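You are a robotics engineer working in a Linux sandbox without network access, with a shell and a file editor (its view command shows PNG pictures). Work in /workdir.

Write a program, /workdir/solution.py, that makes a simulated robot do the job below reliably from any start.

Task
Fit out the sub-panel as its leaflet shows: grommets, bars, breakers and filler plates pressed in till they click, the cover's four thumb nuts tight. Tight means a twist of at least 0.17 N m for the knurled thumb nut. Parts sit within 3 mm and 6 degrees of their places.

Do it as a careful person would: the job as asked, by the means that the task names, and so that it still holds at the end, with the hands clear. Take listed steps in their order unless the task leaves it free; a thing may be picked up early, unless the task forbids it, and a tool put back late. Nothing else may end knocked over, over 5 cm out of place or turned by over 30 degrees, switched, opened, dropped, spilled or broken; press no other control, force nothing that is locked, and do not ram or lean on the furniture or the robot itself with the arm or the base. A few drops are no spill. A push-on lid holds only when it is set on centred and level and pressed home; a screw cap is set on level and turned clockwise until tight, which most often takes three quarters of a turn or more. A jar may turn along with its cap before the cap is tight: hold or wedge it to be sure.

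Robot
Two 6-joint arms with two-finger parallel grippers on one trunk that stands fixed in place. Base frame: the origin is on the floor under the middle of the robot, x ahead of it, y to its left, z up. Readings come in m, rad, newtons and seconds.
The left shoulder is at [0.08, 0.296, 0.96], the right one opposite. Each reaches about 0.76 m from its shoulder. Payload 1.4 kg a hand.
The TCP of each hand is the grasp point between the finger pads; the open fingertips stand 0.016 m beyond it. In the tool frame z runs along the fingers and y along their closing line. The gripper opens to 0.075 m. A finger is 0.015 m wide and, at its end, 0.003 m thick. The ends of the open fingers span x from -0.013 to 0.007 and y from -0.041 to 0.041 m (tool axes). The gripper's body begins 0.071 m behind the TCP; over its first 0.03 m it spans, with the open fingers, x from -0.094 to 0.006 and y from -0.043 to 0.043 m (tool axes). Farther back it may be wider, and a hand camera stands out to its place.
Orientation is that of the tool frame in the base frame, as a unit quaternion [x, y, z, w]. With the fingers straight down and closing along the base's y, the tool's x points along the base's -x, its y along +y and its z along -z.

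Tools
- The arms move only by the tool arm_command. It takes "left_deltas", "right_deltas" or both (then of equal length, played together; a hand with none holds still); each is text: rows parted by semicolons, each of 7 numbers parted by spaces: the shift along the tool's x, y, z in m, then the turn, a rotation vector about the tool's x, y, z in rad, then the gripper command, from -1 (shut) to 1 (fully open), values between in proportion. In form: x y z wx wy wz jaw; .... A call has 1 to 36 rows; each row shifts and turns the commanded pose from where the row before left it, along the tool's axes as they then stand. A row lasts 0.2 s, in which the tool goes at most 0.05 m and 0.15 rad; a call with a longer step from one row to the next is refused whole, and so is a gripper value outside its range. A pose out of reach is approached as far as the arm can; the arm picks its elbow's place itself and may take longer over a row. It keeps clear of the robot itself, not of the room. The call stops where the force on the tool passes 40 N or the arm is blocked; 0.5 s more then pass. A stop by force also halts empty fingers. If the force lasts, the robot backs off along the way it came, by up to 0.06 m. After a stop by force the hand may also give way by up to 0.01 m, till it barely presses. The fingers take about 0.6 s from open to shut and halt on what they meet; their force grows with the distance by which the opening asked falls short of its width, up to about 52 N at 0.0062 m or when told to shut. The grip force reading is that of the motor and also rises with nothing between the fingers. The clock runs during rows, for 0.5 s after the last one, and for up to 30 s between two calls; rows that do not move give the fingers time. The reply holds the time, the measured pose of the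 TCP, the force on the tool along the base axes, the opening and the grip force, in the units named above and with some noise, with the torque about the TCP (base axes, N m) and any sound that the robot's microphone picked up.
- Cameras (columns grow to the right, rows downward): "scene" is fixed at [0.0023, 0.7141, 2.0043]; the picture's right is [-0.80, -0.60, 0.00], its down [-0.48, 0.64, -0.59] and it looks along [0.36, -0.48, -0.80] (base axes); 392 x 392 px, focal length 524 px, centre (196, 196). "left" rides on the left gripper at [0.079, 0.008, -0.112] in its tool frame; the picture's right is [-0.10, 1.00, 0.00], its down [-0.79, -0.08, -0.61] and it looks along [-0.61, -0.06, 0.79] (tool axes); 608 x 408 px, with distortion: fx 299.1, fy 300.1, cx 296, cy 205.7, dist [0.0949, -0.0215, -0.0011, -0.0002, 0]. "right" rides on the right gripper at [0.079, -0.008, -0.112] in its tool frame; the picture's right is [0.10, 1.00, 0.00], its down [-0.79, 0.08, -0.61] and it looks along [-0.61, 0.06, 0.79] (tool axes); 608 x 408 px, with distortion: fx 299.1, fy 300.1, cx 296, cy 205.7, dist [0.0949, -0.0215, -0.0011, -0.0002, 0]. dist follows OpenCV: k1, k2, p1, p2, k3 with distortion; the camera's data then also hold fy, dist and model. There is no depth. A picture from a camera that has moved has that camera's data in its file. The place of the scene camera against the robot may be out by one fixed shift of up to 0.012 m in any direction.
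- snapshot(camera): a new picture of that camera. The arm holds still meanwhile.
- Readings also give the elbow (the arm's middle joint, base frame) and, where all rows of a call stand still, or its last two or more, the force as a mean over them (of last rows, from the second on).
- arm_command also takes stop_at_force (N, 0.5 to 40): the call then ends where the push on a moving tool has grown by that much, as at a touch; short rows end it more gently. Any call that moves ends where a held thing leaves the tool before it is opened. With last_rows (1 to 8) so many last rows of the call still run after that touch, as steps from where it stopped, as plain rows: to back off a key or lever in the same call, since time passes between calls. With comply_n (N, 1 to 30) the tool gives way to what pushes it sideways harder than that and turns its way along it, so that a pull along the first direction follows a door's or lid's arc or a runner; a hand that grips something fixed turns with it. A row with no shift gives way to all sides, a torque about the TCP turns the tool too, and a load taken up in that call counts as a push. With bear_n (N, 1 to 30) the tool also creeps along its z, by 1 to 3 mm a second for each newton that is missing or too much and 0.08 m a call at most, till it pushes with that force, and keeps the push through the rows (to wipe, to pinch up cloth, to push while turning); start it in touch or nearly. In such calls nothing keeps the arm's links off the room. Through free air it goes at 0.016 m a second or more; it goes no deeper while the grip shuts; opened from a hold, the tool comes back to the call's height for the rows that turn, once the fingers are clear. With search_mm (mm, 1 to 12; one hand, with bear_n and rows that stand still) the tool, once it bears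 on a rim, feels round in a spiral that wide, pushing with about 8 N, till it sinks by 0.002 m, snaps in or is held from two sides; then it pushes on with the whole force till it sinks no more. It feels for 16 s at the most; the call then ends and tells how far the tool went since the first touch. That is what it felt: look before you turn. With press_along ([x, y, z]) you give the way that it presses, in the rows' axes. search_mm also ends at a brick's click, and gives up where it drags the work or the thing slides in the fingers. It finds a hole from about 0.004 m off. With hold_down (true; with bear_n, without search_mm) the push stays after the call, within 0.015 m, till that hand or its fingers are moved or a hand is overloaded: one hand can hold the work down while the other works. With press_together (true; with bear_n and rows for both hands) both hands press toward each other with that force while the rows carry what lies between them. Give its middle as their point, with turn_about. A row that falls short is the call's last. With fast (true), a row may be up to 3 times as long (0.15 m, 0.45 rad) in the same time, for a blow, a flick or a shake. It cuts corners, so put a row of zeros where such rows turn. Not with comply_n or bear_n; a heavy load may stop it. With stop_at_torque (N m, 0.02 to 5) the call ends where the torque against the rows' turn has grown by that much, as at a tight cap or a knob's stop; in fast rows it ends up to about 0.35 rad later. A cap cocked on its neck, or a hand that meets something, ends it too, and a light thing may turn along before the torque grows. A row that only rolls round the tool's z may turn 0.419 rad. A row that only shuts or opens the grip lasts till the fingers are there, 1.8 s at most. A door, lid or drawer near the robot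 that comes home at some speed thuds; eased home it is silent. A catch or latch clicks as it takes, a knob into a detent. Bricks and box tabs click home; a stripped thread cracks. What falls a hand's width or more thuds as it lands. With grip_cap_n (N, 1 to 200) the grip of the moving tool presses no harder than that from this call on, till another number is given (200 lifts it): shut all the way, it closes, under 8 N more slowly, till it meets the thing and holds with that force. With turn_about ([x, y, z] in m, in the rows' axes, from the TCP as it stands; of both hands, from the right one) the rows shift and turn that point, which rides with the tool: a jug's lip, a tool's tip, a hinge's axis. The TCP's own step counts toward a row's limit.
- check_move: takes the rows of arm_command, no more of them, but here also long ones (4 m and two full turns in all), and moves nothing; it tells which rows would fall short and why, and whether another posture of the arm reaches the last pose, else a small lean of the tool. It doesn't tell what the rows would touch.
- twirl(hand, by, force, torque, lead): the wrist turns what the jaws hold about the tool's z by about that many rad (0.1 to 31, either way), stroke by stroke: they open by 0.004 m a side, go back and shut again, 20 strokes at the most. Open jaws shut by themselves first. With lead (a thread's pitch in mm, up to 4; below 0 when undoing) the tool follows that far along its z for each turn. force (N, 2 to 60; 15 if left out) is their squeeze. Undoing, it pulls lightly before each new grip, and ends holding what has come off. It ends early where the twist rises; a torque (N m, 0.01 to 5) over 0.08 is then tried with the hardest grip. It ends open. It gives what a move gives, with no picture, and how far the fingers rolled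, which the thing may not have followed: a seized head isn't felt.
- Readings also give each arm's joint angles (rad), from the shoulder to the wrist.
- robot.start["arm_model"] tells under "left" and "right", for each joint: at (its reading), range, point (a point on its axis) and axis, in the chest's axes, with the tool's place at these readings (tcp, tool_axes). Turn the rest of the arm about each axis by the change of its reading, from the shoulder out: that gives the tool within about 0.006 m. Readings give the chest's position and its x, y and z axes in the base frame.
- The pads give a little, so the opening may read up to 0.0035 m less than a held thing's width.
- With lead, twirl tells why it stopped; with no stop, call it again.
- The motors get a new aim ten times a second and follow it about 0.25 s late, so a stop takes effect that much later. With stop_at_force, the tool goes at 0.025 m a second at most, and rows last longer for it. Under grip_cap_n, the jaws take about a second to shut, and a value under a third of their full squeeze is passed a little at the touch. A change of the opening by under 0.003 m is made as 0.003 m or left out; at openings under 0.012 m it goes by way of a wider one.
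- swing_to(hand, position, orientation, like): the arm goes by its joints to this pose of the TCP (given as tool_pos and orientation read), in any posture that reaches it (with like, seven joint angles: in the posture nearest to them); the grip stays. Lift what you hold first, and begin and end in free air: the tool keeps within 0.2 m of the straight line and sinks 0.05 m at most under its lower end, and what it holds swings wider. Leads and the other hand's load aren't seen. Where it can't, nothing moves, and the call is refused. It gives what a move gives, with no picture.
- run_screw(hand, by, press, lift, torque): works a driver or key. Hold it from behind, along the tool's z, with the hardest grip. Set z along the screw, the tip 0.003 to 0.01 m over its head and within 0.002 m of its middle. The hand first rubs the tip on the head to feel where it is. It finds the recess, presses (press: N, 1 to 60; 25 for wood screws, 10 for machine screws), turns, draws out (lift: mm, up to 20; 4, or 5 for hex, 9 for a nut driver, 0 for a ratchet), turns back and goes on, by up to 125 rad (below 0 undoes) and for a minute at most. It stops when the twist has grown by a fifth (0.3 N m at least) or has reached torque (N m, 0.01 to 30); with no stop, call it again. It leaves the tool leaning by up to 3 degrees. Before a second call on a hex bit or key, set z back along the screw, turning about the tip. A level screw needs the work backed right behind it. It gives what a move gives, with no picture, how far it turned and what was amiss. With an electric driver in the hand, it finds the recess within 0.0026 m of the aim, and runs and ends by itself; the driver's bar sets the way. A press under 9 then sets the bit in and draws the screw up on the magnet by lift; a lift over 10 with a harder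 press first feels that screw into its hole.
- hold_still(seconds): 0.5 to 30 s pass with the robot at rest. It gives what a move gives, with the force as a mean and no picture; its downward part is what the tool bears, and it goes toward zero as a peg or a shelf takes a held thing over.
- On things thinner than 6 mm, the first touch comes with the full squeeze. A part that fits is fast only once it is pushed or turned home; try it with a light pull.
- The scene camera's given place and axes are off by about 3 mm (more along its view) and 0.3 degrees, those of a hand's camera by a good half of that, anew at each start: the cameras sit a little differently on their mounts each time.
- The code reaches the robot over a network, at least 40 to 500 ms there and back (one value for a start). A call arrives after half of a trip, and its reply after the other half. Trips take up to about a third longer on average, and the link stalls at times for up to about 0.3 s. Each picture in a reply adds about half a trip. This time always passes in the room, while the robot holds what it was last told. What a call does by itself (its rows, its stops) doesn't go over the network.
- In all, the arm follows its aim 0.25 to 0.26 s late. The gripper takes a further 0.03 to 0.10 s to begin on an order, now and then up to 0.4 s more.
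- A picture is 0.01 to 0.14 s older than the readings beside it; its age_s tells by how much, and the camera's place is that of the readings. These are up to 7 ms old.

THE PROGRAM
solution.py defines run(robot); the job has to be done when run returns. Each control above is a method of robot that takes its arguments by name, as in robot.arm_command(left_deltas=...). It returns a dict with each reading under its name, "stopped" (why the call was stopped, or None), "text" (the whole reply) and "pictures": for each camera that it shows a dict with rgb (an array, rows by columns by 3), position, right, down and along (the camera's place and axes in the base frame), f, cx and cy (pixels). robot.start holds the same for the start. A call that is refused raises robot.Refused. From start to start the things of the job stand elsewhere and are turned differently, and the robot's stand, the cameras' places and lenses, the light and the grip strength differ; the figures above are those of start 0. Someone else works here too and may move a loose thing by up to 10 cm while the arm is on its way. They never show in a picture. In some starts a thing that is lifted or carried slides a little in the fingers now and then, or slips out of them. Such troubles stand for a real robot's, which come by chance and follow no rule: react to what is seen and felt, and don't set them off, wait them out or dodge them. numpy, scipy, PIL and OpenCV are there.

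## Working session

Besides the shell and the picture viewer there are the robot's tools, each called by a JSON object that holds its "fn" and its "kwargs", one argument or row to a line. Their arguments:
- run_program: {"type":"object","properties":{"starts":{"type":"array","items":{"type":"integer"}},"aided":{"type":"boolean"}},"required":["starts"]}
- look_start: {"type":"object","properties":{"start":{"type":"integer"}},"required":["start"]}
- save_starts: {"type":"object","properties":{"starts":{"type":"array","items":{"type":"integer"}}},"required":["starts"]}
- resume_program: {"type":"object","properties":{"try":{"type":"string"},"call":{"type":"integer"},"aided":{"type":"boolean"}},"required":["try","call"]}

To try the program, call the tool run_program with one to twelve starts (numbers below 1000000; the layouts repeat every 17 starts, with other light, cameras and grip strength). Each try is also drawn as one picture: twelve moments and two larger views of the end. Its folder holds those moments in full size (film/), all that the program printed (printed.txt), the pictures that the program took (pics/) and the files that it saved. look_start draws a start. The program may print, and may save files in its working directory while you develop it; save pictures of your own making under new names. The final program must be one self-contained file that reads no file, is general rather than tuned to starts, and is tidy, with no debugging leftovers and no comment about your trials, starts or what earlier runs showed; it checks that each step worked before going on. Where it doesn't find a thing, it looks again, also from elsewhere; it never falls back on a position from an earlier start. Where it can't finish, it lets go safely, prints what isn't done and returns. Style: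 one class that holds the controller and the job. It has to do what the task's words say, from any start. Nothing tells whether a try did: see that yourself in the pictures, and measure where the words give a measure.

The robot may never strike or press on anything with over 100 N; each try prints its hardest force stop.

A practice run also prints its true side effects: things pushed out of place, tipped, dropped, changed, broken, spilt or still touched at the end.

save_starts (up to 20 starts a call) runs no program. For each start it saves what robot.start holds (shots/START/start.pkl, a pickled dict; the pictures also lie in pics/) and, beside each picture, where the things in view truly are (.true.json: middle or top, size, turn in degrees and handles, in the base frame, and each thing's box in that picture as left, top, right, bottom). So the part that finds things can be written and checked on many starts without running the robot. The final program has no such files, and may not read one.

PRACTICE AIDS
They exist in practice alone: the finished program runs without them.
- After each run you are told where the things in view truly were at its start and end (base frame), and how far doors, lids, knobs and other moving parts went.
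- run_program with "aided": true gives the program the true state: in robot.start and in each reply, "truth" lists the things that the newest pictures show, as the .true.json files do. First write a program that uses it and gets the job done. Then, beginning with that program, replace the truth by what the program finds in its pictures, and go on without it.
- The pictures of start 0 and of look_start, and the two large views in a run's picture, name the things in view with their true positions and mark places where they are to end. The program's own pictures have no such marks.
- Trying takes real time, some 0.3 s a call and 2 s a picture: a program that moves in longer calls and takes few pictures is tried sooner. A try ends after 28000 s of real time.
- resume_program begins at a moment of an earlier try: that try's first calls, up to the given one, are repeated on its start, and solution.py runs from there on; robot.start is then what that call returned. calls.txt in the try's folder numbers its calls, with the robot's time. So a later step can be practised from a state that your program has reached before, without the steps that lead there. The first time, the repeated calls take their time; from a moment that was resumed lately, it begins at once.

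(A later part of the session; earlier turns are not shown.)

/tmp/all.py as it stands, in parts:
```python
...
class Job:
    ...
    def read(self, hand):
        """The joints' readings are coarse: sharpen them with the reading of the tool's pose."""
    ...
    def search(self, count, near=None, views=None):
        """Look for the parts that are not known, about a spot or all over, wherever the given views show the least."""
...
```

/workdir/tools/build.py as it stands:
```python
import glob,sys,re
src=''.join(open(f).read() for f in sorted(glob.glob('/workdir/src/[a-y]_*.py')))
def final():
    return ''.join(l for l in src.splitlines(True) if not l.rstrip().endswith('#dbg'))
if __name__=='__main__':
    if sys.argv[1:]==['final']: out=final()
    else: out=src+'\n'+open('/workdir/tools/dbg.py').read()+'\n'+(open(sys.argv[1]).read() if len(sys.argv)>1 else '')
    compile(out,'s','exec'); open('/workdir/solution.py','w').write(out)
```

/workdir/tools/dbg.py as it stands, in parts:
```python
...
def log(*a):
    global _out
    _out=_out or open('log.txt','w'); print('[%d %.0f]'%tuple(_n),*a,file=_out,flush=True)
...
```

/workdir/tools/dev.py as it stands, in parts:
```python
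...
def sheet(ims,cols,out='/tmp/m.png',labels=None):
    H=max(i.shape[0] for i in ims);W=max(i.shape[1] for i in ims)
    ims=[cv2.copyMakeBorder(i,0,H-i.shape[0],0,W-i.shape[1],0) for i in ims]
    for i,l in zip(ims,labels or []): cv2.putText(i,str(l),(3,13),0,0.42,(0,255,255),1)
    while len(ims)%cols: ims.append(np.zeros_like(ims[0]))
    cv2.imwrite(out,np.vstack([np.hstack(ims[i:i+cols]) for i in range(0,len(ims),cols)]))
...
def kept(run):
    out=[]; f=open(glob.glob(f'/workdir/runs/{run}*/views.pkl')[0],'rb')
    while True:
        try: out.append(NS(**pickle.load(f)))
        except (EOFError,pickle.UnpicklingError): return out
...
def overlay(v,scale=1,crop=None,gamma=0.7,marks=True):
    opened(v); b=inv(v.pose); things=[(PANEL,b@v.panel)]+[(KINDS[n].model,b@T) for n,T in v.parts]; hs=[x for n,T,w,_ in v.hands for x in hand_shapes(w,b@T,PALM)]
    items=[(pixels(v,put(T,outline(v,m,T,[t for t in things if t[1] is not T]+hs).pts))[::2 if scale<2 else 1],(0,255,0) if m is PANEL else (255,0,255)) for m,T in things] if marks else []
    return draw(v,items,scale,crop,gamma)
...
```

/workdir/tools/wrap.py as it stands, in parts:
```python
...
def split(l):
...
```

```bash
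cd /workdir; cat src/e_job.py src/f_motion.py
```

```text
# ---------------------------------------------------------------- the controller and the job

# An arm's reading errors: its base (shift, turn), its joints' zeros, its camera's mount (shift, turn).
ERROR_MEAN = np.r_[0, 0, 0, 0, -0.016, 0, 0, 0.01, 0.015, -0.017, np.zeros(8)]
ERROR_SPREAD = np.r_[[0.002] * 3, 0.006, 0.008, 0.003, 0.015, 0.012, 0.015, 0.05, 0.04, 0.04, [0.002] * 3, [0.004] * 3]
BACKLASH = 0.0022
SPRINGS = np.array([80, 80, 80, 10, 10, 10])
STICTION = np.array([3.3, 13.5, 4.5, 5, 5.5, 4]) / 1000
FLEX = 0.075
TIGHT = 0.26
SWAY = 3.5
FULL_OPENING = 0.075
SURVEY = [(0, 0.16, 1.0, 0), (0, 0.3, 1.02, 10), (5, 0.36, 1.04, 25), (-20, 0.34, 1.04, 25), (-22, 0.2, 1.0, 3)]
NUDGES = grid(np.linspace(-0.005, 0.005, 21), np.linspace(-0.005, 0.005, 21), [0])
ATTITUDES = Rotation.random(700, random_state=0).as_rotvec()


class Setback(Exception):
    """A step did not go as planned."""


class NoWay(Setback):
    """No part is known that could be brought to its seat."""


class NoRoom(Setback):
    """No clear way leads to a posture; the arm has not moved."""


class Job:
    """The controller of both arms, and the job that they do."""

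    def __init__(self, robot):
        self.robot, self.reading, self.troubles = robot, robot.start, (Setback, robot.Refused, ValueError)
        self.hands = [self.new_hand(name, side) for name, side in (('left', 1), ('right', -1))]
        self.panel, self.sightings, self.parts, self.bounds, self.area, self.meetings = None, [], [], [], None, None
        self.clicked, self.random, self.mishaps, self.doubts, self.failures = False, np.random.default_rng(0), 0, [], []

    # ------------------------------------------------------------ readings and calibration

    def new_hand(self, name, side):
        arm = arm_geometry(self.reading['arm_model'][name], np.array([0, 0, 0.96]))
        hand = NS(name=name, side=side, arm=arm, errors=ERROR_MEAN.copy(), play=0.0, q=None, jaw=1.0, held=None,
                  grip=None, wood=None, astray=False, bias=np.zeros(6), strain=np.zeros(6), mount_fits=[])
        self.read(hand)
        hand.aim = hand.q.copy()
        hand.mount = inv(forward(arm, hand.q)) @ develop(self.reading['pictures'][name]).read
        return hand

    def read(self, hand):
        """The joints' readings are coarse: sharpen them with the reading of the tool's pose."""
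        r, arm = {key[len(hand.name) + 1:]: v for key, v in self.reading.items() if key.startswith(hand.name)}, hand.arm
        q = (np.array(r['joint angles'])[JOINTS] - arm.zero) * arm.sign
        back = inv(forward(arm, q))
        weight = 1 / np.repeat([1.2e-4, 1e-3], 3)
        J = twist(back @ forward(arm, q + 1e-4 * np.eye(6))).T * 1e4 * weight[:, None]
        miss = twist(back @ frame(r['tool_pos'], Rotation.from_quat(r['orientation']).as_rotvec())) * weight
        q += np.linalg.solve(J.T @ J + np.eye(6) / 4e-4 ** 2, J.T @ miss)
        if hand.q is not None:
            hand.play = np.clip(hand.play + hand.q[0] - q[0], -BACKLASH, BACKLASH)
        hand.q, hand.width, hand.force, hand.moment = q, r['width'], np.array(r['force']), np.array(r['moment'])

    @staticmethod
    def base_of(hand, errors):
        return hand.arm.shifts[0] @ untwist(errors[:6]) @ inv(hand.arm.shifts[0])

    def tool(self, hand, q=None, play=None, errors=None):
        """Where the tool truly is at these readings."""
        q, errors = hand.q - hand.strain if q is None else q, hand.errors if errors is None else errors
        play = np.multiply.outer(hand.play if play is None else play, np.eye(6)[0])
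        return self.base_of(hand, errors) @ forward(hand.arm, q + errors[6:12] + sag(hand.arm, q) + play)

    def joints(self, hand, T):
        """The readings at which the tool truly is at T."""
        q = inverse(hand.arm, inv(self.base_of(hand, hand.errors)) @ T)
        return q - hand.errors[6:12] - sag(hand.arm, q)

    def other(self, hand):
        return self.hands[hand is self.hands[0]]

    @staticmethod
    def limbs(hand, q=None):
        frames = link_frames(hand.arm, hand.q if q is None else q)
        return [(model, frames[joint]) for joint, model in LIMBS.items()]

    def arm_shapes(self, hand, q=None):
        return self.limbs(hand, q) + hand_shapes(hand.width, self.tool(hand, q))

    @staticmethod
    def camera_mount(hand, errors=None):
        return hand.mount @ untwist((hand.errors if errors is None else errors)[12:])

    def view_of(self, hand, picture):
        view = develop(picture)
        view.hand, view.play, view.width = hand, hand.play, hand.width
        view.q = inverse(hand.arm, view.read @ inv(hand.mount)) - hand.strain
        back = inv(self.locate(view).pose)
        body = self.limbs(hand) + self.arm_shapes(self.other(hand)) + [(TRUNK, np.eye(4))]
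        robot = [(model, back @ T) for model, T in body]
        robot += hand_shapes(hand.width, inv(self.camera_mount(hand)), PALM)
        hit = cast([(TABLE, back @ frame((0, 0, TABLE_Z)))] + robot, rays_at(view, coarse_pixels(view)))
        blocked = (hit.thing > 0).reshape(-1, len(range(0, view.size[0], COARSE))).astype(np.uint8)
        view.whole = view.valid
        view.valid = view.whole & (cv2.dilate(cv2.resize(blocked, view.size), np.ones((9, 9))) == 0)
        return view

    def locate(self, view):
        view.pose = self.tool(view.hand, view.q, view.play) @ self.camera_mount(view.hand)
        return view

    def sight_panel(self, view, found):
        """Keep a fit of the panel for the calibration; a little is allowed for what the arm's model lacks."""
        loose = np.linalg.inv(found.info + stiffness(1, 1)) + np.linalg.inv(stiffness(4e-4, 0.0015))
        self.sightings.append(NS(hand=view.hand, q=view.q, play=view.play, back=inv(found.T),
                                 root=np.linalg.cholesky(np.linalg.inv(loose)).T))

    def calibrate(self):
        """Fit the panel's place and both arms' reading errors to all sightings of the panel."""
        stacks = [[np.array([getattr(s, key) for s in self.sightings if s.hand is hand])
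                   for key in ('q', 'play', 'back', 'root')] for hand in self.hands]

        def place(x):
            return frame((x[0], x[1], TABLE_Z + PANEL_HEIGHT / 1000), (0, 0, x[2]))

        def misses(x):
            errors = x[3:].reshape(2, -1)
            out = [((errors - ERROR_MEAN) / ERROR_SPREAD).ravel()]
            for hand, e, (q, play, back, root) in zip(self.hands, errors, stacks):
                out += [m.root @ twist(m.back @ inv(self.camera_mount(hand, e))) for m in hand.mount_fits]
                if len(q):
                    seen = inv(self.tool(hand, q, play, e) @ self.camera_mount(hand, e)) @ place(x)
                    out.append(np.einsum('nij,nj->ni', root, twist(back @ seen)).ravel())
            return np.concatenate(out)

        start = np.r_[twist(self.panel)[[0, 1, 5]], self.hands[0].errors, self.hands[1].errors]
        x = settle_fit(misses, start, len(start) - 3)
        self.panel = place(x)
        self.hands[0].errors, self.hands[1].errors = x[3:].reshape(2, -1)
        self.misses = misses(x)  #dbg

    @staticmethod
    def fit_mount(view):
        """The open fingers in a picture tell how the camera sits on the hand."""
        hand = view.hand
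        pair = shape([solid('hand', put(T, s.pts) * 1000, step=2)
                      for model, T in hand_shapes(view.width)[:2] for s in model.solids[:2]])
        lower = NS(**{**vars(view), 'valid': view.whole & (np.arange(view.size[1]) < view.centre[1] + 90)[:, None]})
        found = fit(lower, pair, inv(hand.mount), prior=stiffness(0.02, 0.004), reaches=(5, 3, 2))
        if found and found.score > 0.4:
            loose = np.linalg.inv(found.info + stiffness(0.02, 0.004)) + np.linalg.inv(stiffness(4e-4, 0.002))
            hand.mount_fits.append(NS(back=inv(found.T), root=np.linalg.cholesky(np.linalg.inv(loose)).T))

    # ------------------------------------------------------------ finding the panel

    @staticmethod
    def spot_panel(view):
        """Search one view for the panel, by its colours and then by its edges."""
        view.suits = rate_paints(view)
        explain(view, [(TABLE, frame((0, 0, TABLE_Z)))])
        trials = grid(np.arange(0.25, 0.76, 0.025), np.arange(-0.4, 0.41, 0.025), np.radians(np.arange(-150, -29, 12)))
        poses = flat_poses(trials, TABLE_Z + PANEL_HEIGHT / 1000)
        gain = np.concatenate([gains(view, PANEL_DOTS, some)[0] for some in np.array_split(poses, 50)])
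        T = inv(view.pose) @ poses[gain.argmax()]
        for span, count, blur in (((0.045, 0.045, 0.21), (17, 17, 11), 2.5), ((0.008, 0.008, 0.04), (7, 7, 7), 1.5)):
            poses = T @ flat_poses(grid(*[np.linspace(-1, 1, n) for n in count]) * span, 0)
            T = poses[edge_gains(view, outline(view, PANEL, T), poses, blur).argmax()]
        found = seek(view, PANEL, T, (), stiffness(0.008, 0.035))
        return found if found and found.score > 0.52 and found.count > 400 else None

    # ------------------------------------------------------------ moving

    def hear(self, reply):
        self.reading = reply
        self.clicked |= 'snap' in reply.get('heard', '')
        for hand in self.hands:
            self.read(hand)
        odd = {k: v for k, v in self.reading.items() if not k.startswith(('left_', 'right_', 'chest', 'left joints', 'right joints', 'stops so', 'head')) and k not in ('time', 'text', 'pictures', 'truth') and v}  #dbg
        if odd: log('   reply:', odd.get('stopped', '')[:70], odd.get('heard', ''), [k for k in odd if not k.startswith(('stopped', 'heard'))] or '')  #dbg

    def command(self, hand, rows, **options):
        text = ';'.join(' '.join(f'{v:.6f}' for v in (*row, hand.jaw)) for row in rows)
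        self.hear(self.robot.arm_command(**{hand.name + '_deltas': text}, **options))
        short = [text for key, text in self.reading.items() if 'out of reach' in key]
        if self.reading['stopped'] or short:
            for each in self.hands if self.reading['stopped'] else [hand]:
                each.aim, each.astray, each.strain = each.q + each.bias, True, np.zeros(6)
        if self.reading['stopped'] or short and np.abs(rows).max() > 1e-6:
            raise Setback(self.reading['stopped'] or short[0])

    def send(self, hand, aims, **options):
        """Command a list of postures, one a row unless that is too long a step."""
        aims = np.vstack([hand.aim, np.clip(aims, *(hand.arm.limits + (0.02, -0.02)).T)])
        while (rows := self.rows(hand, aims, 0.048, 0.146)).max() > 1:
            aims = np.vstack([aims[0], *(np.linspace(a, b, 2 + int(n))[1:] for a, b, n in zip(aims, aims[1:], rows))])
        for i in range(1, len(aims), 36):
            poses = forward(hand.arm, np.vstack([hand.aim, aims[i:i + 36]]))
            self.command(hand, twist(inv(poses[:-1]) @ poses[1:]), **options)
            hand.aim = aims[i:i + 36][-1]
            self.check_hold(hand)

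    @staticmethod
    def rows(hand, postures, shift, turn):
        """How many rows of this size it takes from each posture to the next."""
        poses = forward(hand.arm, postures)
        moves = twist(inv(poses[:-1]) @ poses[1:])
        return np.maximum(norm(moves[:, :3]) / shift, norm(moves[:, 3:]) / turn)

    def glide(self, hand, postures, step=0.04, **options):
        """Aim through these postures, easing in and out; after a long way, give the links time to catch up."""
        knots = np.vstack([hand.aim, postures])
        fine = np.vstack([np.linspace(a, b, 12, endpoint=False) for a, b in zip(knots, knots[1:])] + [knots[-1]])
        swing = np.abs(np.diff(fine[:, :3], axis=0)).max(1)
        rows = np.r_[0, np.cumsum(np.maximum(self.rows(hand, fine, step, min(0.13, 5 * step)), swing / 0.11) + 1e-9)]
        count = int(np.ceil(rows[-1])) + (2 if rows[-1] > 1 else 0)
        pace = np.minimum(np.minimum(np.arange(count), np.arange(count)[::-1]) + 0.7, 2.2)
        times = np.cumsum(np.r_[pace, np.zeros(min(5, int(swing.sum() / 0.1)))]) / pace.sum() * rows[-1]
        self.send(hand, np.array([np.interp(times, rows, column) for column in fine.T]).T, **options)

    def set_jaw(self, hand, width, **options):
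        hand.jaw = float(np.clip(2 * width / FULL_OPENING - 1, -1, 1))
        self.send(hand, [hand.aim], **options)

    def snapshot(self, hand):
        return self.view_of(hand, self.robot.snapshot(camera=hand.name)['pictures'][hand.name])

    @staticmethod
    def rates(hand, q, point=(0, 0, 0)):
        """Shift of a point of the tool, and its turn, per turn of each joint (base axes)."""
        F = link_frames(hand.arm, q)
        axes = np.array([F[j][:3, AXES[j]] for j in range(6)])
        return np.c_[np.cross(axes, put(F[6], point) - np.array([T[:3, 3] for T in F[:6]])), axes].T

    @staticmethod
    def friction(hand, q):
        """How far each joint's aim has to lead before it moves."""
        return STICTION * (1, 2 * norm(forward(hand.arm, q)[:2, 3] - hand.arm.links[0, :2]), 1, 1, 1, 1)

    def move(self, hand, postures, step=0.04, free=True, **options):
        """Bring the readings along these postures, allowing for the joints' friction; in free air, learn their sag."""
        knots = np.vstack([hand.q - hand.strain, postures])
        way, friction = np.tanh(np.diff(knots, axis=0) / 0.0015), self.friction(hand, knots[-1])
        hand.strain = np.zeros(6)
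        self.glide(hand, knots + hand.bias + friction * np.vstack([way[:1], way]), step, **options)
        if norm(hand.force) > 18:
            self.send(hand, [hand.q + hand.bias / 2])
            raise Setback('the hand has met something')
        if free and norm(hand.force) < 11:
            lag = hand.aim - hand.q
            hand.bias += 0.5 * (lag - friction * way[-1] - hand.bias) * (np.abs(knots[-1] - knots[-2]) > 0.0015)
            hand.bias = hand.bias.clip(lag - friction - 0.004, lag + friction + 0.004).clip(-0.035, 0.035)

    def slide(self, hand, T, step=0.012, free=True):
        """Take the tool to T in a straight line."""
        here = self.tool(hand)
        way = twist(inv(here) @ T)
        shares = np.linspace(0, 1, 2 + int(norm(way[:3]) / 0.02 + norm(way[3:]) / 0.1))[1:, None]
        self.move(hand, self.joints(hand, here @ untwist(shares * way)), step, free)

    def miss(self, hand, T, point=PAD):
        return put(self.tool(hand), point) - put(T, point)

    def correct(self, hand, T, point, spare=0.002, free=True):
        """One step toward T that leaves small errors of height and turn alone, since chasing them only adds jitter."""
        here, miss = self.tool(hand), self.miss(hand, T, point)
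        turn, pivot = twist(T @ inv(here))[3:], put(here, point)
        shift = miss.clip(-spare, spare) * UP - miss
        self.slide(hand, frame(pivot + shift, turn - turn.clip(-0.008, 0.008)) @ frame(-pivot) @ here, 0.006, free)

    def settle(self, hand, T, within=0.001, point=PAD, tries=8, spare=0.002):
        """Correct till a point of the tool is where it should be; gives how far it stays off."""
        trace = []  #dbg
        for _ in range(tries):
            miss = self.miss(hand, T, point)
            trace.append(f'{norm(miss[:2]) * 1000:.1f}/{miss[Z] * 1000:.0f}')  #dbg
            if norm(miss[:2]) < within and abs(miss[Z]) < spare:
                break
            self.correct(hand, T, point, spare / 2)
        log('   settle', *trace, (self.miss(hand, T, point) * 1000).round(1))  #dbg
        return norm(self.miss(hand, T, point))

    def press(self, hand, T, forces, point):
        """Push with these forces, one a row, at a point of the tool that is kept over its place at T."""
        q = self.joints(hand, lifted(T, self.miss(hand, T, point)[Z]))
        push = forces @ self.rates(hand, q, point)[:3] / SPRINGS
        self.send(hand, q + hand.bias + (1 + FLEX) * push + self.friction(hand, q) * np.tanh(push / 0.004))
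        hand.strain = FLEX * push[-1]

    def way_out(self, hand, T):
        """Poses on the roomiest straight way from T: where the hand first comes clear of things, and a little farther."""
        angles, lengths = np.radians(np.arange(-80, 81, 16)), np.arange(0.005, 0.1, 0.005)
        ways = np.vstack([UP, np.c_[np.sin(angles), 0 * angles, -np.cos(angles)] @ T[:3, :3].T])
        tools = frame(ways[:, None] * lengths[:, None]) @ T
        postures = self.joints(hand, tools.reshape(-1, 4, 4))
        room = self.room_along(hand, postures).clip(max=0.009)
        room = np.minimum(room, (slack(hand.arm, postures) - 0.03) / 3).reshape(len(ways), -1)
        ends = (room >= room.max(1, keepdims=True) - 0.001).argmax(1)
        merit = [np.r_[r[:end + 1], np.full(8, r[end])][:8].mean() + r[:end + 1].min() / 2 - 0.02 * lengths[end]
                 for r, end in zip(room, ends)]
        k = np.argmax(merit + (0.03 if hand.held else 0.0008) * ways[:, Z] - 0.0008 * ways @ T[:3, Z])
        farther = ends[k] + np.cumprod(room[k, ends[k] + 1:ends[k] + 4] > room[k, ends[k]] - 0.002).sum()
        return tools[k, ends[k]], tools[k, farther]

    def raised(self, hand, T, height):
        """The posture at a height over T, or as high as the arm can go there."""
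        postures = self.joints(hand, lifted(T, np.linspace(height, 0, 9)))
        return postures[np.minimum(slack(hand.arm, postures), 0.03).argmax()]

    def withdraw(self, hand):
        if hand.astray:
            self.regain(hand)
        self.slide(hand, self.way_out(hand, self.tool(hand))[1])

    def reach(self, hand, T, within=0.005):
        """Bring the hand in among the parts; False if it does not get there."""
        near, far = self.way_out(hand, T)
        if norm(self.miss(hand, far)) > 0.03:
            self.travel(hand, self.joints(hand, far))
        for _ in range(2):
            self.slide(hand, near)
            if self.settle(hand, near, 0.0015) < within:
                self.slide(hand, T)
                return self.settle(hand, T, 0.0013, tries=4) < within
            self.regain(hand, 0.003)
        return False

    def regain(self, hand, rise=0.0):
        """After a halt the commanded pose is not known exactly: command one outright."""
        T = lifted(forward(hand.arm, hand.q + hand.bias), rise)
        if slack(hand.arm, inverse(hand.arm, T)) < 0.02:
            T = forward(hand.arm, hand.q + 0.1 * (self.home(hand) - hand.q))
        try:
            self.hear(self.robot.swing_to(hand=hand.name, position=T[:3, 3].tolist(),
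                                          like=self.reading[hand.name + '_joint angles'],
                                          orientation=Rotation.from_matrix(T[:3, :3]).as_quat().tolist()))
        except self.robot.Refused as refusal:
            log('   regain refused', refusal)  #dbg
            return
        hand.astray = bool(self.reading['stopped'])
        hand.aim = hand.q + hand.bias if hand.astray else inverse(hand.arm, T)
        log('   regain', ((hand.aim - hand.q) * 1000).round(), self.reading['stopped'])  #dbg

    @staticmethod
    def limb_room(hand, postures, things):
        frames = link_frames(hand.arm, postures)
        points = np.concatenate([put(frames[j], pts) for j, pts in LIMB_POINTS.items()], -2)
        return gaps(things, points, 0.07).min(-1) - 0.038

    def arm_room(self, hand, postures, things, widths):
        """The room between an arm and some things. The robot goes by its readings to keep clear of its own trunk."""
        room = np.minimum(hand_room(things, self.tool(hand, postures), widths), self.limb_room(hand, postures, things))
        return np.minimum(room, hand_room([(TRUNK, np.eye(4))], forward(hand.arm, postures + hand.bias), widths) - 0.002)

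    def room_along(self, hand, postures):
        """The room that the arm and what it holds have at each posture."""
        tools, things = self.tool(hand, postures), self.obstacles(hand.held) + self.arm_shapes(self.other(hand))
        room = self.arm_room(hand, postures, things, max(hand.width, (hand.jaw + 1) / 2 * FULL_OPENING))
        if hand.held:
            room = np.minimum(room, gaps(things, put(tools @ inv(hand.grip.tool), hand.held.kind.skin)).min(-1))
        bulk = gaps([(BULK, self.tool(self.other(hand)))], put(tools, BULK_POINTS), 0.1).min(-1) - 0.06
        return np.minimum(room, np.maximum(bulk, bulk / 10 + 0.004))

    def ways(self, hand, start, goal):
        """Lists of postures that lead from a start to a goal, the simplest first."""
        rise, home = np.array([0, -0.12, 0, 0.12, 0, 0]), self.home(hand)
        for via in ([], [np.r_[goal[0], home[1:]]], [home]):
            for a, b in ((0, 0), (1, 1), (2, 1), (1, 2), (2, 2), (3, 3), (4, 4)):
                yield [start + a * rise, *via, goal + b * rise, goal]
        for spread in np.linspace(0.1, 0.5, 40):
            shares = self.random.uniform(0, 0.6, (2, 6))
            yield [*(start, goal) + shares * (home - (start, goal)) + self.random.normal(0, spread / 2, (2, 6)), goal]

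    def load_spots(self, hand, postures):
        return put(self.tool(hand, postures) @ inv(hand.grip.tool), hand.held.kind.middle)

    def straying(self, hand, knots):
        """How much nearer to the table's edge a held part comes along these postures than it has to."""
        if not hand.held:
            return 0
        inside = self.inside(self.load_spots(hand, np.vstack([between(knots, 0.1), knots[-1]])))
        return max(0, (np.linspace(inside[0], inside[-1], len(inside)).clip(max=0.1) - inside).max() - 0.02)

    def straightened(self, hand, knots):
        """Much the same postures, but with the held part over the straight line between its first and last place."""
        path = np.vstack([between(knots, 0.25), knots[-1]])
        spots, run = self.load_spots(hand, path), np.cumsum(norm(np.diff(path, axis=0, prepend=path[:1])))
        shifts = (spots[0] + np.outer(run / run[-1], spots[-1] - spots[0]) - spots) * (1, 1, 0)
        return np.vstack([path[0], self.joints(hand, frame(shifts) @ self.tool(hand, path))[1:-1], path[-1]])

    def rate_way(self, hand, knots, ends):
        """By how much a way is clear, given the room at its ends, and whether it at least touches nothing."""
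        knots = np.vstack([knots[0], np.clip(knots[1:], *(hand.arm.limits + (0.03, -0.03)).T)])
        path = between(knots, 0.03)
        needs = [0.13 * np.abs(path - q).max(1) + 0.8 * end - 0.001 for q, end in zip(knots[[0, -1]], ends)]
        need = np.min(needs, 0).clip(max=0.013)
        room = np.minimum(self.room_along(hand, path), (slack(hand.arm, path) + 0.1) / 5)
        clear = bool((room - need.clip(max=0.002)).min() > -0.001)
        margin = min((room - need).min(), 0.0001) - min(self.straying(hand, knots) / 40, 0.004) - 0.005 * (not clear)
        return NS(margin=margin, postures=knots[1:][norm(np.diff(knots, axis=0)) > 0], clear=clear)

    def best_way(self, hand, start, goal):
        """The simplest way that is clear and keeps a held part over the table."""
        ends, best = np.minimum(self.room_along(hand, np.array([start, goal])), 0.016), NS(margin=-1)
        for count, way in enumerate(self.ways(hand, start, goal)):
            options = [np.vstack([start, way])]
            if self.straying(hand, options[0]):
                options.append(self.straightened(hand, options[0]))
            best = max([best] + [self.rate_way(hand, knots, ends) for knots in options], key=lambda way: way.margin)
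            if best.margin > -0.0001 * max(0, count - 20):
                break
        log(f'   travel {hand.name} way {count} room {best.margin * 1000:.0f} knots {len(best.postures)} ends', (ends * 1000).round())  #dbg
        return best

    def escape(self, hand, q):
        """Postures that wind from a tight spot up into the open.

        A tree of small steps grows where it is roomy, high and new."""
        pads, steps, parents, uses = self.tool(hand, q[None]) @ frame(PAD), np.zeros((1, 6)), np.array([-1]), np.zeros(1)
        postures, rooms, scale = q[None], self.room_along(hand, q[None]), np.repeat([0.004, 0.03], 3)
        for _ in range(120):
            heights = pads[:, Z, 3] - TABLE_Z
            if ((heights > 0.14) & (rooms > 0.012)).any():
                way = [np.argmax((heights > 0.14) & (rooms > 0.012))]
                while parents[way[0]] >= 0:
                    way.insert(0, parents[way[0]])
                log(f'   escape {len(way)} of {len(pads)} room {rooms[way[1:]].min(initial=1) * 1000:.1f}')  #dbg
                return np.vstack([q, (postures[way[:-1]] + postures[way[1:]]) / 2])
            cells = np.unique(np.round(twist(pads @ inv(pads[0])) / scale / 4), axis=0, return_inverse=True)[1].ravel()
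            odds = np.exp(25 * heights + 250 * rooms.clip(max=0.013)) / np.bincount(cells)[cells] / (1 + uses) ** 2
            stems = self.random.choice(len(pads), 150, p=odds / odds.sum())
            np.add.at(uses, stems, 0.2)
            tries = (0.8 * steps[stems] + self.random.normal(0, 0.8, (150, 6))).clip(-2, 2)
            tried = self.joints(hand, pads[stems] @ untwist(tries * scale) @ frame(-PAD))
            room = np.minimum(self.room_along(hand, tried), (slack(hand.arm, tried) - 0.02) / 3)
            good = room > np.minimum(rooms[stems] - 0.0002, 0.003)
            good &= room > min(rooms[0], 0.003) - 0.0006
            pads, steps, parents, uses, postures, rooms = (np.concatenate([old, new[good]]) for old, new in zip(
                (pads, steps, parents, uses, postures, rooms),
                (self.tool(hand, tried) @ frame(PAD), tries, stems, 0 * room, tried, room)))
        raise NoRoom('there is no clear way')

    def travel(self, hand, goal):
        """Go to a posture by the simplest way that is clear."""
        if hand.astray:
            self.regain(hand)
        if self.room_along(hand, hand.q[None])[0] < 0.005:
            self.withdraw(hand)
        if self.room_along(hand, goal[None])[0] < -0.002:
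            raise NoRoom('there is no room for the hand')
        way = self.best_way(hand, hand.q, goal)
        legs = [(way.postures, 0.04)] * way.clear
        if way.margin < -0.007 or not way.clear:
            with suppress(NoRoom):
                out, back = self.escape(hand, hand.q), self.escape(hand, goal)
                way = self.best_way(hand, out[-1], back[-1])
                legs = [(out[1:], 0.008), (way.postures, 0.04), (back[-2::-1], 0.008)] if way.clear else legs
        if not legs:
            raise NoRoom('there is no clear way')
        for postures, step in legs:
            if len(postures):
                self.move(hand, postures, step)

    def home(self, hand):
        return self.joints(hand, aimed((0.2, 0.38 * hand.side, 1.0), 0.5 * hand.side, 0))

    def rest(self, hand):
        if np.abs(hand.q - self.home(hand)).max() > 0.1:
            self.travel(hand, self.home(hand))
```

```bash
cd /workdir; sed -n 1276,1440p runs/047_start102/log.txt | cut -c1-170 | grep -v "travel\|settle" | head -120
```

```text
[1797 3548] pick filler plate right depth 1 value 0.24 then seat ease 0.97 [0.38  0.129 0.75 ]
[1799 3552]    view 141 inspect
[1799 3552]    recheck filler plate 0.55 186/526 [ 0.4 -0.1  0.1] [ 0. -0. -1.]
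[1805 3560]    closed 10.6 of 11.0 52.1
[1807 3562]    view 142 held
[1807 3562]    held 0.29 109 [-1.  -0.  -0.4 -0.1 -0.6  0. ]
[1807 3562]    held 0.47 109 [-3.  -0.2  4.5  1.  -1.2 -1.5]
[1807 3562]    held 0.48 107 [-3.3 -0.2  5.1  0.5 -5.  -0.7]
[1807 3562] seat right depth 0 value 0.83
[1807 3562] CHECKPOINT 1807 brought
[1809 3568]    view 143 hover
[1809 3568]    held 0.41 105 [-0.1 -0.2 -0.   0.2  9.9 -1.6]
[1809 3568]    held 0.41 107 [-0.5 -0.1  0.4 -0.1  1.  -0.9]
[1809 3568]    held 0.42 106 [-0.3 -0.1  0.4  0.1  9.5 -1.1]
[1809 3568]    local 0.56 103 [ 0.1  0.  -0.  -0.  -0.  -0. ]
[1809 3568]    local 0.80 313 [ 0.2  0.3 -0.5 -0.1 -0.8  1.1]
[1819 3580]    view 144 hover
[1819 3580]    held 0.30 108 [-0.  -0.1  0.  -0.3 -0.  -0.9]
[1819 3580]    held 0.34 115 [-2.8 -0.   1.3 -0.   0.5 -0.8]
[1819 3580]    held 0.35 110 [ -0.5  -0.1  -0.6   0.3 -45.2  -0.3]
[1819 3580]    local 0.51 83 [ 0.3 -0.2 -0.1 -0.2 -0.2 -0.1]
[1819 3580]    local 0.71 354 [ 0.6 -0.3 -0.5 -0.4 -1.1  1. ]
[1835 3600]    down 4 0.9 0.6 11.7 | 1.5 -0.7 11.7 |
[1836 3608]    wiggled [ 5.1 -5.8  7. ]
[1839 3612]    down 3 4.0 -4.3 6.8 | 3.2 -4.4 6.9 |
[1840 3620]    wiggled [ 0.5 -4.4  6.2]
[1840 3620]    nudged [0. 0.] [-4.4 -0.4] [ 0.77  0.05 -0.63] 6.2
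[1842 3621]    view 145 hover
[1842 3621]    held 0.34 108 [-0.3  0.1 -0.1 -0.3 22.7  1. ]
[1842 3621]    held 0.35 119 [-2.   0.  -1.2  0.1  1.3  0.9]
[1842 3621]    held 0.44 111 [-0.9 -0.  -0.5  0.1 95.7  0.4]
[1842 3621]    local 0.38 52 [ 1.  -0.4 -0.1 -0.2 -1.   0.1]
[1842 3621]    local 0.64 344 [ 0.9  0.2  0.9  2.5 -0.1  0.9]
[1850 3634]    down 4 0.7 -0.4 9.4 | 0.3 -0.4 9.5 |
[1851 3641]    wiggled [ 0.9 -0.2  9.3]
[1851 3641]    nudged [1. 0.] [ 0.8 -0.9] [ 0.77  0.05 -0.63] 9.3
[1853 3643]    view 146 hover
[1853 3643]    held 0.35 105 [-0.  -0.  -0.   0.1 14.   0.3]
[1853 3643]    held 0.37 118 [-2.9 -0.   1.   0.2 -0.8 -0.2]
[1853 3643]    held 0.39 114 [  1.5  -0.1   0.4   0.  134.6  -1.2]
[1853 3643]    local 0.52 59 [-0.3  0.5  0.6  0.5  0.4 -0.1]
[1853 3643]    local 0.70 353 [-0.2 -0.   1.   2.1  0.1  1.5]
[1861 3656]    down 3 0.2 2.1 10.2 | 0.1 -0.1 9.5 |
[1862 3663]    wiggled [-0.7 -2.8  7.9]
[1865 3668]    down 3 -0.2 -1.3 8.8 | -0.7 -0.8 7.8 |
[1866 3675]    wiggled [ 1.2 -1.8  7.2]
[1866 3675]    nudged [-1.5  0. ] [-3.3 -1.2] [ 0.77  0.05 -0.63] 7.2
[1868 3677]    view 147 hover
[1868 3677]    held 0.31 110 [-0.3 -0.  -0.1 -0.2 22.7  0.3]
[1868 3677]    held 0.34 116 [-1.6 -0.  -0.   0.   1.  -0.3]
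[1868 3677]    held 0.45 117 [  1.7  -0.1  -0.1   0.2 194.4  -0.6]
[1868 3677]    local 0.46 70 [-0.1  0.2  0.2  0.2  0.   0.1]
[1868 3677]    local 0.69 343 [-0.   0.3  0.8  1.5  0.   0.9]
[1880 3694]    down 10 -0.3 0.6 7.7 | 0.2 0.8 7.8 |
[1881 3701]    wiggled [ 2.2 -6.5  6.6]
[1881 3701]    nudged [2.5 0.5] [-4.  -1.6] [ 0.77  0.05 -0.63] 6.6
[1883 3702]    view 148 hover
[1883 3702]    held 0.27 112 [-0.2 -0.1 -0.1 -0.  15.8 -0.5]
[1883 3702]    held 0.36 116 [-1.3 -0.   0.3  0.1  0.7 -0.2]
[1883 3702]    held 0.43 106 [  2.   -0.1   1.2  -0.2 257.1  -1.2]
[1883 3702]    local 0.48 72 [-0.4  0.1  0.1  0.2  0.2  0.2]
[1883 3702]    local 0.73 321 [-0.3  0.6  0.3  0.6 -0.3  0.7]
[1893 3716]    down 5 1.7 -1.3 6.2 | 1.3 -0.5 6.5 |
[1894 3724]    wiggled [ 0.2 -5.4  6.2]
[1894 3724]    nudged [-1.   0.5] [-6.4  0.4] [ 0.77  0.05 -0.63] 6.2
[1896 3725]    view 149 hover
[1896 3725]    held 0.33 108 [  0.3  -0.    0.2   0.2 -35.7  -0.3]
[1896 3725]    held 0.32 106 [ 1.  -0.   0.1 -0.1 -0.2 -0.4]
[1896 3725]    held 0.41 88 [  3.4  -0.    1.2  -0.2 239.5  -0.8]
[1896 3725]    local 0.46 95 [-0.4  0.7  2.3  1.8  5.  -2.7]
[1896 3725]    local 0.63 344 [-0.4  1.2  1.2 -0.7  0.6 -0.6]
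[1906 3743]    down 5 2.4 -9.3 4.7 | 2.1 -9.1 4.2 |
[1907 3750]    wiggled [ 2.2 -9.   3.5]
[1907 3750]    nudged [2.5 0. ] [-6.6 -2.1] [ 0.77  0.05 -0.63] 3.5
[1907 3750] FAILED slot 9
[1907 3750] seat right depth 0 value 0.22
[1907 3750] CHECKPOINT 1907 brought
[1910 3756]    view 150 hover
[1910 3756]    held 0.28 107 [-0.1  0.1 -0.   0.1 11.6  1. ]
[1910 3756]    held 0.27 119 [-2.5  0.1 -1.7  0.3  1.3  0.5]
[1910 3756]    held 0.34 100 [  3.9   0.1  -2.4  -0.1 109.2   0.5]
[1910 3756]    local 0.59 135 [ 1.6  0.7  0.7  0.9 -1.2 -0.6]
[1910 3756]    local 0.77 321 [ 1.6  1.3  0.1 -1.  -1.1  0. ]
[1920 3770]    view 151 hover
[1920 3770]    held 0.25 104 [-0.1  0.  -0.1 -0.  12.4  0.3]
[1920 3770]    held 0.27 111 [-0.3  0.  -0.9  0.2 -0.3  0.1]
[1920 3770]    held 0.30 103 [  1.8  -0.    0.5  -0.1 190.1  -0.4]
[1920 3770]    local 0.55 103 [ 1.7 -0.4 -1.8 -0.4 -1.2 -1.6]
[1920 3770]    local 0.77 289 [ 1.6 -0.1 -2.5 -3.1 -3.7  1.3]
[1946 3807]    down 9 1.9 -5.6 0.5 | 2.5 -13.1 -12.1 |
[1946 3807]    nudged [0. 0.] [-13.2  -2.3] [ 0.76  0.04 -0.65] -12.1
[1948 3808]    view 152 hover
[1948 3808]    held 0.30 46 [-0.1  0.1 -0.1 -0.3  9.2  0.4]
[1948 3808]    held 0.37 51 [-1.5  0.  -1.3  0.1  0.7  0.4]
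[1948 3808]    held 0.47 44 [  1.9   0.1  -0.9  -0.2 276.7   0.4]
[1948 3808]    local 0.33 22 [ 0.1 -0.9 -1.1 -1.2  0.4 -0.4]
[1948 3808]    local 0.61 331 [-0.1  0.3  1.1  3.4  1.4  0.9]
[1956 3821]    down 3 2.3 -8.0 -3.9 | 2.0 -10.3 -19.7 |
[1956 3821]    nudged [1. 0.] [-9.3 -1.9] [ 0.76  0.04 -0.65] -19.7
[1958 3823]    view 153 hover
[1958 3823]    held 0.14 11 [ 0.   0.   0.  -0.   0.5  0. ]
[1958 3823]    held 0.31 11 [ 2.7 -0.   2.   0.   0.4 -0. ]
[1958 3823]    held 0.33 10 [ 2.6 -0.   1.8  0.  28.2 -0. ]
[1958 3823]    local 0.35 70 [ 1.6  0.   2.4  1.5  4.9 -2.9]
[1958 3823]    local 0.55 284 [ 0.1 -0.2  0.4  3.2  3.1  0.7]
[1963 3829]    down 0
[1963 3829]    nudged [-1.5  0. ] [-5.  -2.2] [ 0.76  0.04 -0.65] -17.9
[1964 3834]    thrust 14 [  0.1   1.9 -17.6] [ 0.4 -0.4  0. ] False
[1965 3839]    thrust 20 [ -0.6   3.  -17.2] [ 0.4 -0.3  0.1] False
[1966 3843]    thrust 25 [ -0.8   4.1 -17.6] [ 0.8 -0.3  0.2] False
[1968 3844]    view 154 hover
[1968 3844]    held 0.28 23 [-0.   0.  -0.  -0.1 -3.6  0.1]
[1968 3844]    held 0.33 26 [-1.9  0.  -1.9 -0.2  0.5  0.1]
[1968 3844]    held 0.37 26 [-1.4  0.  -2.  -0.1 27.5  0. ]
[1968 3844]    local 0.35 65 [ 1.9  0.3  2.5  1.5  2.3 -2.1]
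[1968 3844]    local 0.51 224 [-1.   0.4  0.4  1.5  2.1 -0.1]
[1973 3851]    down 0
[1973 3851]    nudged [2. 0.] [ 1.3 -1.5] [ 0.76  0.04 -0.65] -14.2
[1974 3856]    thrust 14 [  0.2   1.8 -17.9] [ 0.2 -0.5 -0.1] False
[1975 3860]    thrust 22 [  0.8   2.6 -18.3] [ 0.7 -0.4  0. ] False
```

```bash
cd /workdir; cat > /tmp/h1.py <<'EOF'
import glob,re,numpy as np
tot={}
for f in sorted(glob.glob('runs/04[3-7]_start*/log.txt')):
    kind=None; L=open(f).read().split('\n'); i=0; tag=''
    while i<len(L):
        l=L[i]
        m=re.search(r'\] pick (.*?) (left|right) depth',l)
        if m: kind=m.group(1)
        m=re.search(r'view (\d+) (\w+)',l)
        if m: tag=m.group(2); vi=m.group(1)
        if ' held ' in l and re.search(r'held \d',l):
            g=[]
            while i<len(L) and re.search(r'held \d',L[i]):
                m=re.search(r'held ([\d.]+) (\d+) \[(.*)\]',L[i]); g.append((float(m.group(1)),int(m.group(2)),np.array(m.group(3).split(),float))); i+=1
            best=None
            for k,x in enumerate(g):
                if x[0]>(best[0]+0.17 if best else 0): best=x; kk=k
            t=tot.setdefault(kind,[0,0,[]]); t[0]+=1; t[2].append(g[0][0])
            if best and kk>0:
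                t[1]+=1
                print(f[5:-8],vi,tag,kind,kk,[x[0] for x in g],best[1],best[2][[0,2,4]])
            continue
        i+=1
for k,t in tot.items(): print(k,t[0],t[1],np.percentile(t[2],[2,10,50,90]).round(2))
EOF
python3 /tmp/h1.py
```

```text
043_start56 193 hover 20 A breaker 1 [0.35, 0.57] 178 [-1.4 -3.6 -4.5]
043_start61 57 hover 20 A breaker 1 [0.24, 0.48, 0.57] 205 [-3.3 -6.6  4.6]
043_start61 91 hover cover 1 [0.46, 0.74] 403 [-1.5 -4.   4.7]
043_start61 92 hover cover 1 [0.37, 0.75] 432 [-2.8 -6.4  4.1]
043_start63 246 hover 20 A breaker 2 [0.4, 0.38, 0.58] 188 [ -0.   -0.4 127.5]
043_start63 247 hover 20 A breaker 2 [0.48, 0.47, 0.66] 186 [-0.000e+00 -1.000e-01  1.183e+02]
043_start63 248 hover 20 A breaker 2 [0.4, 0.49, 0.6] 152 [  0.2  -1.3 126. ]
043_start63 258 hover 15 A breaker 1 [0.31, 0.49, 0.55] 179 [-3.  -1.4  4.5]
043_start77 74 hover 20 A breaker 2 [0.4, 0.54, 0.59] 147 [ 1.8 -0.9 56.3]
044_start46 427 held 15 A breaker 2 [0.43, 0.57, 0.63] 126 [ 1.7 -2.2 49.8]
044_start49 175 hover filler plate 2 [0.36, 0.52, 0.54] 91 [  1.9  -5.2 -38.9]
044_start50 37 hover grommet 2 [0.21, 0.3, 0.47] 24 [-1.4  3.8 71. ]
044_start64 75 hover 15 A breaker 1 [0.27, 0.56] 189 [-1.6 -6.  10.4]
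044_start76 82 hover 15 A breaker 1 [0.3, 0.58] 189 [ -1.3  -4.2 -15.9]
044_start88 195 hover 15 A breaker 2 [0.52, 0.62, 0.72] 105 [  1.9  -5.1 -61.1]
047_start100 212 hover 20 A breaker 1 [0.38, 0.59] 169 [ 2.4  0.5 -5. ]
047_start100 246 offer 15 A breaker 1 [0.44, 0.78] 181 [ 1.5 -5.4 10.5]
047_start100 304 hover filler plate 2 [0.45, 0.57, 0.63] 95 [ 1.5 -2.5 90.1]
047_start101 70 hover 20 A breaker 1 [0.37, 0.65] 176 [-1.1 -2.4  8.2]
047_start102 137 held filler plate 1 [0.29, 0.46, 0.45] 86 [-1.3  6.1 -2.4]
047_start102 142 held filler plate 1 [0.29, 0.47, 0.48] 109 [-3.   4.5 -1.2]
047_start102 153 hover filler plate 2 [0.14, 0.31, 0.33] 10 [ 2.6  1.8 28.2]
047_start106 17 held grommet 1 [0.36, 0.67] 58 [0.1 7.2 1.8]
047_start106 64 hover 30 A breaker 1 [0.29, 0.58] 302 [-2.3 -5.9  9.2]
047_start106 76 hover 20 A breaker 1 [0.36, 0.62] 186 [-3.1 -4.1  6.4]
047_start99 165 hover cover 1 [0.46, 0.8] 366 [ 0.1 -4.7  8.2]
grommet 338 2 [0.25 0.44 0.72 0.85]
neutral bar 84 0 [0.29 0.48 0.63 0.73]
30 A breaker 99 1 [0.33 0.48 0.61 0.7 ]
20 A breaker 321 9 [0.39 0.51 0.62 0.72]
15 A breaker 310 6 [0.35 0.49 0.61 0.72]
ground bar 82 0 [0.5  0.54 0.68 0.82]
cover 62 3 [0.46 0.65 0.71 0.77]
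thumb nut 271 0 [0.27 0.51 0.75 0.85]
filler plate 142 5 [0.24 0.33 0.58 0.74]
```

```bash
cd /workdir; cat tools/v1.py; sed -n 1,200p tools/dev.py; cat tools/r
```

```text
from dev import *
def views_of(J,K,idx):
    out=[]
    for i in idx:
        v=opened(K[i]); v.hand=J.hands[v.hand=='right'] if isinstance(v.hand,str) else v.hand; out.append(v)
    J.locate=lambda v:v
    return out
def stages_at(J,V,kind,P):
    for v in V: J.read_paints(v)
    spots=J.surface(0.007,0.04); near=spots[norm((spots-P)[:,:2])<0.012]
    print('misfit',J.misfit(V,near).round(2))
    off=J.offers(V,kind,near[:,:2]); print('offers',[(round(o.merit),[o.rest is r for r in kind.rests].index(True)) for o in off][:8])
    for rest in kind.rests:
        best=None
        for yaw in np.arange(0,6.28/max(rest.turns,1),0.3) if rest.turns else [0]:
            o=NS(kind=kind,rest=rest,pose=flat_poses(np.r_[P[:2],yaw],TABLE_Z)@rest.pose); J.refine(V,o)
            if best is None or o.merit>best.merit: best=o
        o=best; m=o.merit; s=J.sharpen(V,o)
        print('rest odds',rest.odds,'refined %.0f score %.2f gain %.0f'%(m,s,J.total_gain(V,rest.dots,o.pose[None])[0]),put(o.pose,kind.middle).round(3))
import pickle, glob, sys, time
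import build,os
open('/tmp/all.py','w').write(build.src); exec(compile(build.src,'/tmp/all.py','exec'))
np.set_printoptions(suppress=True,linewidth=200)
def log(*a):
    if os.environ.get('V'): print(*a)
def draw(v, items, scale=2, crop=None, gamma=1):
    im = cv2.resize((255*(v.rgb/255.)**gamma).astype(np.uint8), None, fx=scale, fy=scale, interpolation=cv2.INTER_CUBIC)
    for uv, col in items:
        for p in uv: cv2.circle(im, tuple(int(x) for x in np.round(((p + 0.5) * scale - 0.5) * 8)), 6, col, -1, cv2.LINE_AA, 3)
    if crop is not None: 
        c=[int(max(0,x)*scale) for x in crop]; im = im[c[1]:c[3], c[0]:c[2]]
    return np.ascontiguousarray(cv2.rotate(im, cv2.ROTATE_180)[..., ::-1])
def sheet(ims,cols,out='/tmp/m.png',labels=None):
    H=max(i.shape[0] for i in ims);W=max(i.shape[1] for i in ims)
    ims=[cv2.copyMakeBorder(i,0,H-i.shape[0],0,W-i.shape[1],0) for i in ims]
    for i,l in zip(ims,labels or []): cv2.putText(i,str(l),(3,13),0,0.42,(0,255,255),1)
    while len(ims)%cols: ims.append(np.zeros_like(ims[0]))
    cv2.imwrite(out,np.vstack([np.hstack(ims[i:i+cols]) for i in range(0,len(ims),cols)]))
def tcp(last,h): return frame(last[h+'_tool_pos'],Rotation.from_quat(last[h+'_orientation']).as_rotvec())
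def records(run,pics=False):
    out=[]; f=open(f'/workdir/runs/{run}/rec.pkl','rb')
    while True:
        try: out.append(pickle.load(f))
        except (EOFError,pickle.UnpicklingError): break
    if pics:
        files={c:sorted(glob.glob(f'/workdir/runs/{run}/pics/*_{c}.png'),key=lambda f:int(f.split('/')[-1].split('_')[0])) for c in('left','right','scene')}
        for i,r in enumerate(out):
            for c,p in r[2].get('pictures',{}).items():
                p['file']=files[c].pop(0)
                if pics==True or i==0: load(p)
    return out
def load(p):
    if 'rgb' not in p: p['rgb']=cv2.imread(p['file'])[...,::-1]
    return p
def topmap(J,hi=(),k=420):
    im=np.full((int(0.62*k),int(1.3*k),3),(150,180,200),np.uint8); px=lambda P:np.c_[(0.62-P[:,1])*k,(0.8-P[:,0])*k]
    for m,T in J.scene()[1:]:
        for s in sorted(m.solids,key=lambda s:put(T,s.pts)[:,2].max()):
            cv2.fillConvexPoly(im,cv2.convexHull((px(put(T,s.pts))*8).astype(np.int32)),list(PAINTS.values())[s.paint][::-1],cv2.LINE_AA,3)
    for P in hi: cv2.circle(im,tuple(px(P[None])[0].astype(int)),5,(255,0,255),-1)
    for h in J.hands: cv2.circle(im,tuple(px(np.array([[0.06,0.3*h.side]]))[0].astype(int)),int(0.67*k),(0,0,0),1)
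    return im
def keep(*a): pass
def checkpoint(*a): pass
def kept(run):
    out=[]; f=open(glob.glob(f'/workdir/runs/{run}*/views.pkl')[0],'rb')
    while True:
        try: out.append(NS(**pickle.load(f)))
        except (EOFError,pickle.UnpicklingError): return out
def opened(v):
    if v.rgb.ndim<3:
        v.rgb=cv2.imdecode(v.rgb,1); H,W=v.rgb.shape[:2]; v.size=np.array([W,H]); v.log=np.log(cv2.GaussianBlur(v.rgb.astype(np.float32),(0,0),0.8)+20)
        v.valid,v.whole=[np.unpackbits(a)[:H*W].reshape(H,W)>0 for a in(v.valid,v.whole)]
    return v
def overlay(v,scale=1,crop=None,gamma=0.7,marks=True):
    opened(v); b=inv(v.pose); things=[(PANEL,b@v.panel)]+[(KINDS[n].model,b@T) for n,T in v.parts]; hs=[x for n,T,w,_ in v.hands for x in hand_shapes(w,b@T,PALM)]
    items=[(pixels(v,put(T,outline(v,m,T,[t for t in things if t[1] is not T]+hs).pts))[::2 if scale<2 else 1],(0,255,0) if m is PANEL else (255,0,255)) for m,T in things] if marks else []
    return draw(v,items,scale,crop,gamma)
def state(run,call):
    G=globals()
    if 'restore' not in G:
        s=open('/workdir/tools/dbg.py').read(); exec(s[s.index('import io as _io'):].replace('def checkpoint','def _cp'),G); G['_pickle']=pickle; G['_n']=[0,0]
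    return restore(None,open(glob.glob(f'/workdir/runs/{run}*/state_{call}.txt')[0]).read())
def states(run): return sorted(int(f.split('_')[-1][:-4]) for f in glob.glob(f'/workdir/runs/{run}*/state_*.txt'))
def _caller(): return ''
#!/bin/bash
# run a script from stdin with dev imported
cd /workdir/tools; f=/workdir/tools/_tmp$$.py; (echo "from dev import *"; cat) > $f; python3 $f "$@"; rm $f
```

```bash
cd /workdir; cat tools/full.py; cat tools/build.py; grep -n "filler" -A12 src/c_models.py | head -60; grep -n "filler" src/d_parts.py
```

```text
import traceback
def trial(*a):
    try: trial_(*a)
    except Exception: log('CRASH',traceback.format_exc()); print('crash')
    import resource; log('mem',resource.getrusage(0).ru_maxrss//1000,'cpu',_time.process_time())
def trial_(robot,tasks,J=None):
    if J is None: J=Job(Recorder(robot)); J.survey()
    bad=[]
    for i in tasks:
        tk=LEAFLET[i]
        checkpoint(J,'task %d'%i)
        t=_time.process_time(); ok=J.do(tk); log('RESULT',i,tk.kind.name,tk.place,ok,'tries',J.mishaps+1,'cpu %.0f'%(_time.process_time()-t))
        if not ok:
            bad.append(i)
            if len(bad)>1 or i==12: break
            try:
                J.recover()
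                if J.holder(): J.put_down(J.holder())
            except Setback: break
    J.clear_away()
    checkpoint(J,'end'); print('undone',bad)

def run(robot): trial(robot,range(19))
import glob,sys,re
src=''.join(open(f).read() for f in sorted(glob.glob('/workdir/src/[a-y]_*.py')))
def final():
    return ''.join(l for l in src.splitlines(True) if not l.rstrip().endswith('#dbg'))
if __name__=='__main__':
    if sys.argv[1:]==['final']: out=final()
    else: out=src+'\n'+open('/workdir/tools/dbg.py').read()+'\n'+(open(sys.argv[1]).read() if len(sys.argv)>1 else '')
    compile(out,'s','exec'); open('/workdir/solution.py','w').write(out)
34:def filler_shape():
78:    kind('filler plate', filler_shape(), 2, 2, [], UPSIDE_DOWN + [(0, 90), (0, 125)]),
98:            'filler plate': [(X, 11, 14, (9, 19)), (X, 25, 30, (0, 9)), (Y, 16, 54, (0, 9)), (Z, 25, (17, 27), (0, 9))],
180:           *(task('filler plate', f'slot {n}', *slot(n), RIM - 6) for n in (9, 10))]
```

```bash
cd /workdir; ls runs/047_start102 | grep -v state_; sed -n 30,42p src/c_models.py; grep -n "def filler_shape" -A8 src/*.py; tools/r <<'EOF'
K=kept('047_start102')
ims=[overlay(K[i],3,(170,130,430,330),0.6,m) for i in (137,142,143) for m in (False,True)]
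sheet(ims,2)
EOF
```

```text
calls.txt
film
film.png
log.txt
pics
printed.txt
rec.pkl
solution.py
views.pkl
        solids += [box('steel', np.copysign((132.3, 165), x), np.copysign((72.4, 105), y), (RIM - 1.9, RIM), step=3),
                   rod('metal', (x, y), 5, (RIM, RIM + 18.1), sides=12)]
    solids += [rod('hole', at, 22.2, (0, 0.1), sides=24) for at in HOLES]
    solids += [ridge(X, k * PITCH, 5.3, (SLOT_Y - 36, SLOT_Y + 36), edges=abs(k) == 5) for k in range(-5, 6)]
    for x in np.arange(-4.5, 5) * PITCH:
        solids.append(box('copper', (x - 6, x + 6), (25, 46.9), (SLOT_Z, SLOT_Z + 0.1), step=3))
    return shape(solids)


def finger_solids(side):
    """One finger in the tool's frame, with its pad on y = 0; rows are x, z and its inner and outer y."""
    pieces = [[(-5.7, 15, 0, 2.2), (6.6, 15, 0, 2.2), (7.9, -14, 0, 6.6), (-27, -14, 0, 6.6)],
              [(7.9, -14, 0, 6.6), (-27, -14, 0, 6.6), (8, -55, 2.9, 23.5), (-50, -55, 0, 23.5), (-46, -35, 0, 14)],
src/d_parts.py:34:def filler_shape():
src/d_parts.py-35-    return shape([box('black', 24.2, 47.6, (0, 7), foot=1.7, step=2), box('black', 25, 54, (7, 9), step=2),
src/d_parts.py-36-                  box('black', 11, 28.8, (9, 19), top=0.8, step=2)])
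src/d_parts.py-37-
src/d_parts.py-38-
src/d_parts.py-39-def cover_shape():
src/d_parts.py-40-    sheet, print_ = (0, 1.5), (1.5, 1.6)
src/d_parts.py-41-    solids = [box('steel', x, y, sheet, step=5) for x, y in ((330, (-105, -6.6)), (330, (42.8, 105)),
src/d_parts.py-42-                                                             ((-165, -132.1), (-6.6, 42.8)), ((132.1, 165), (-6.6, 42.8)))]
```

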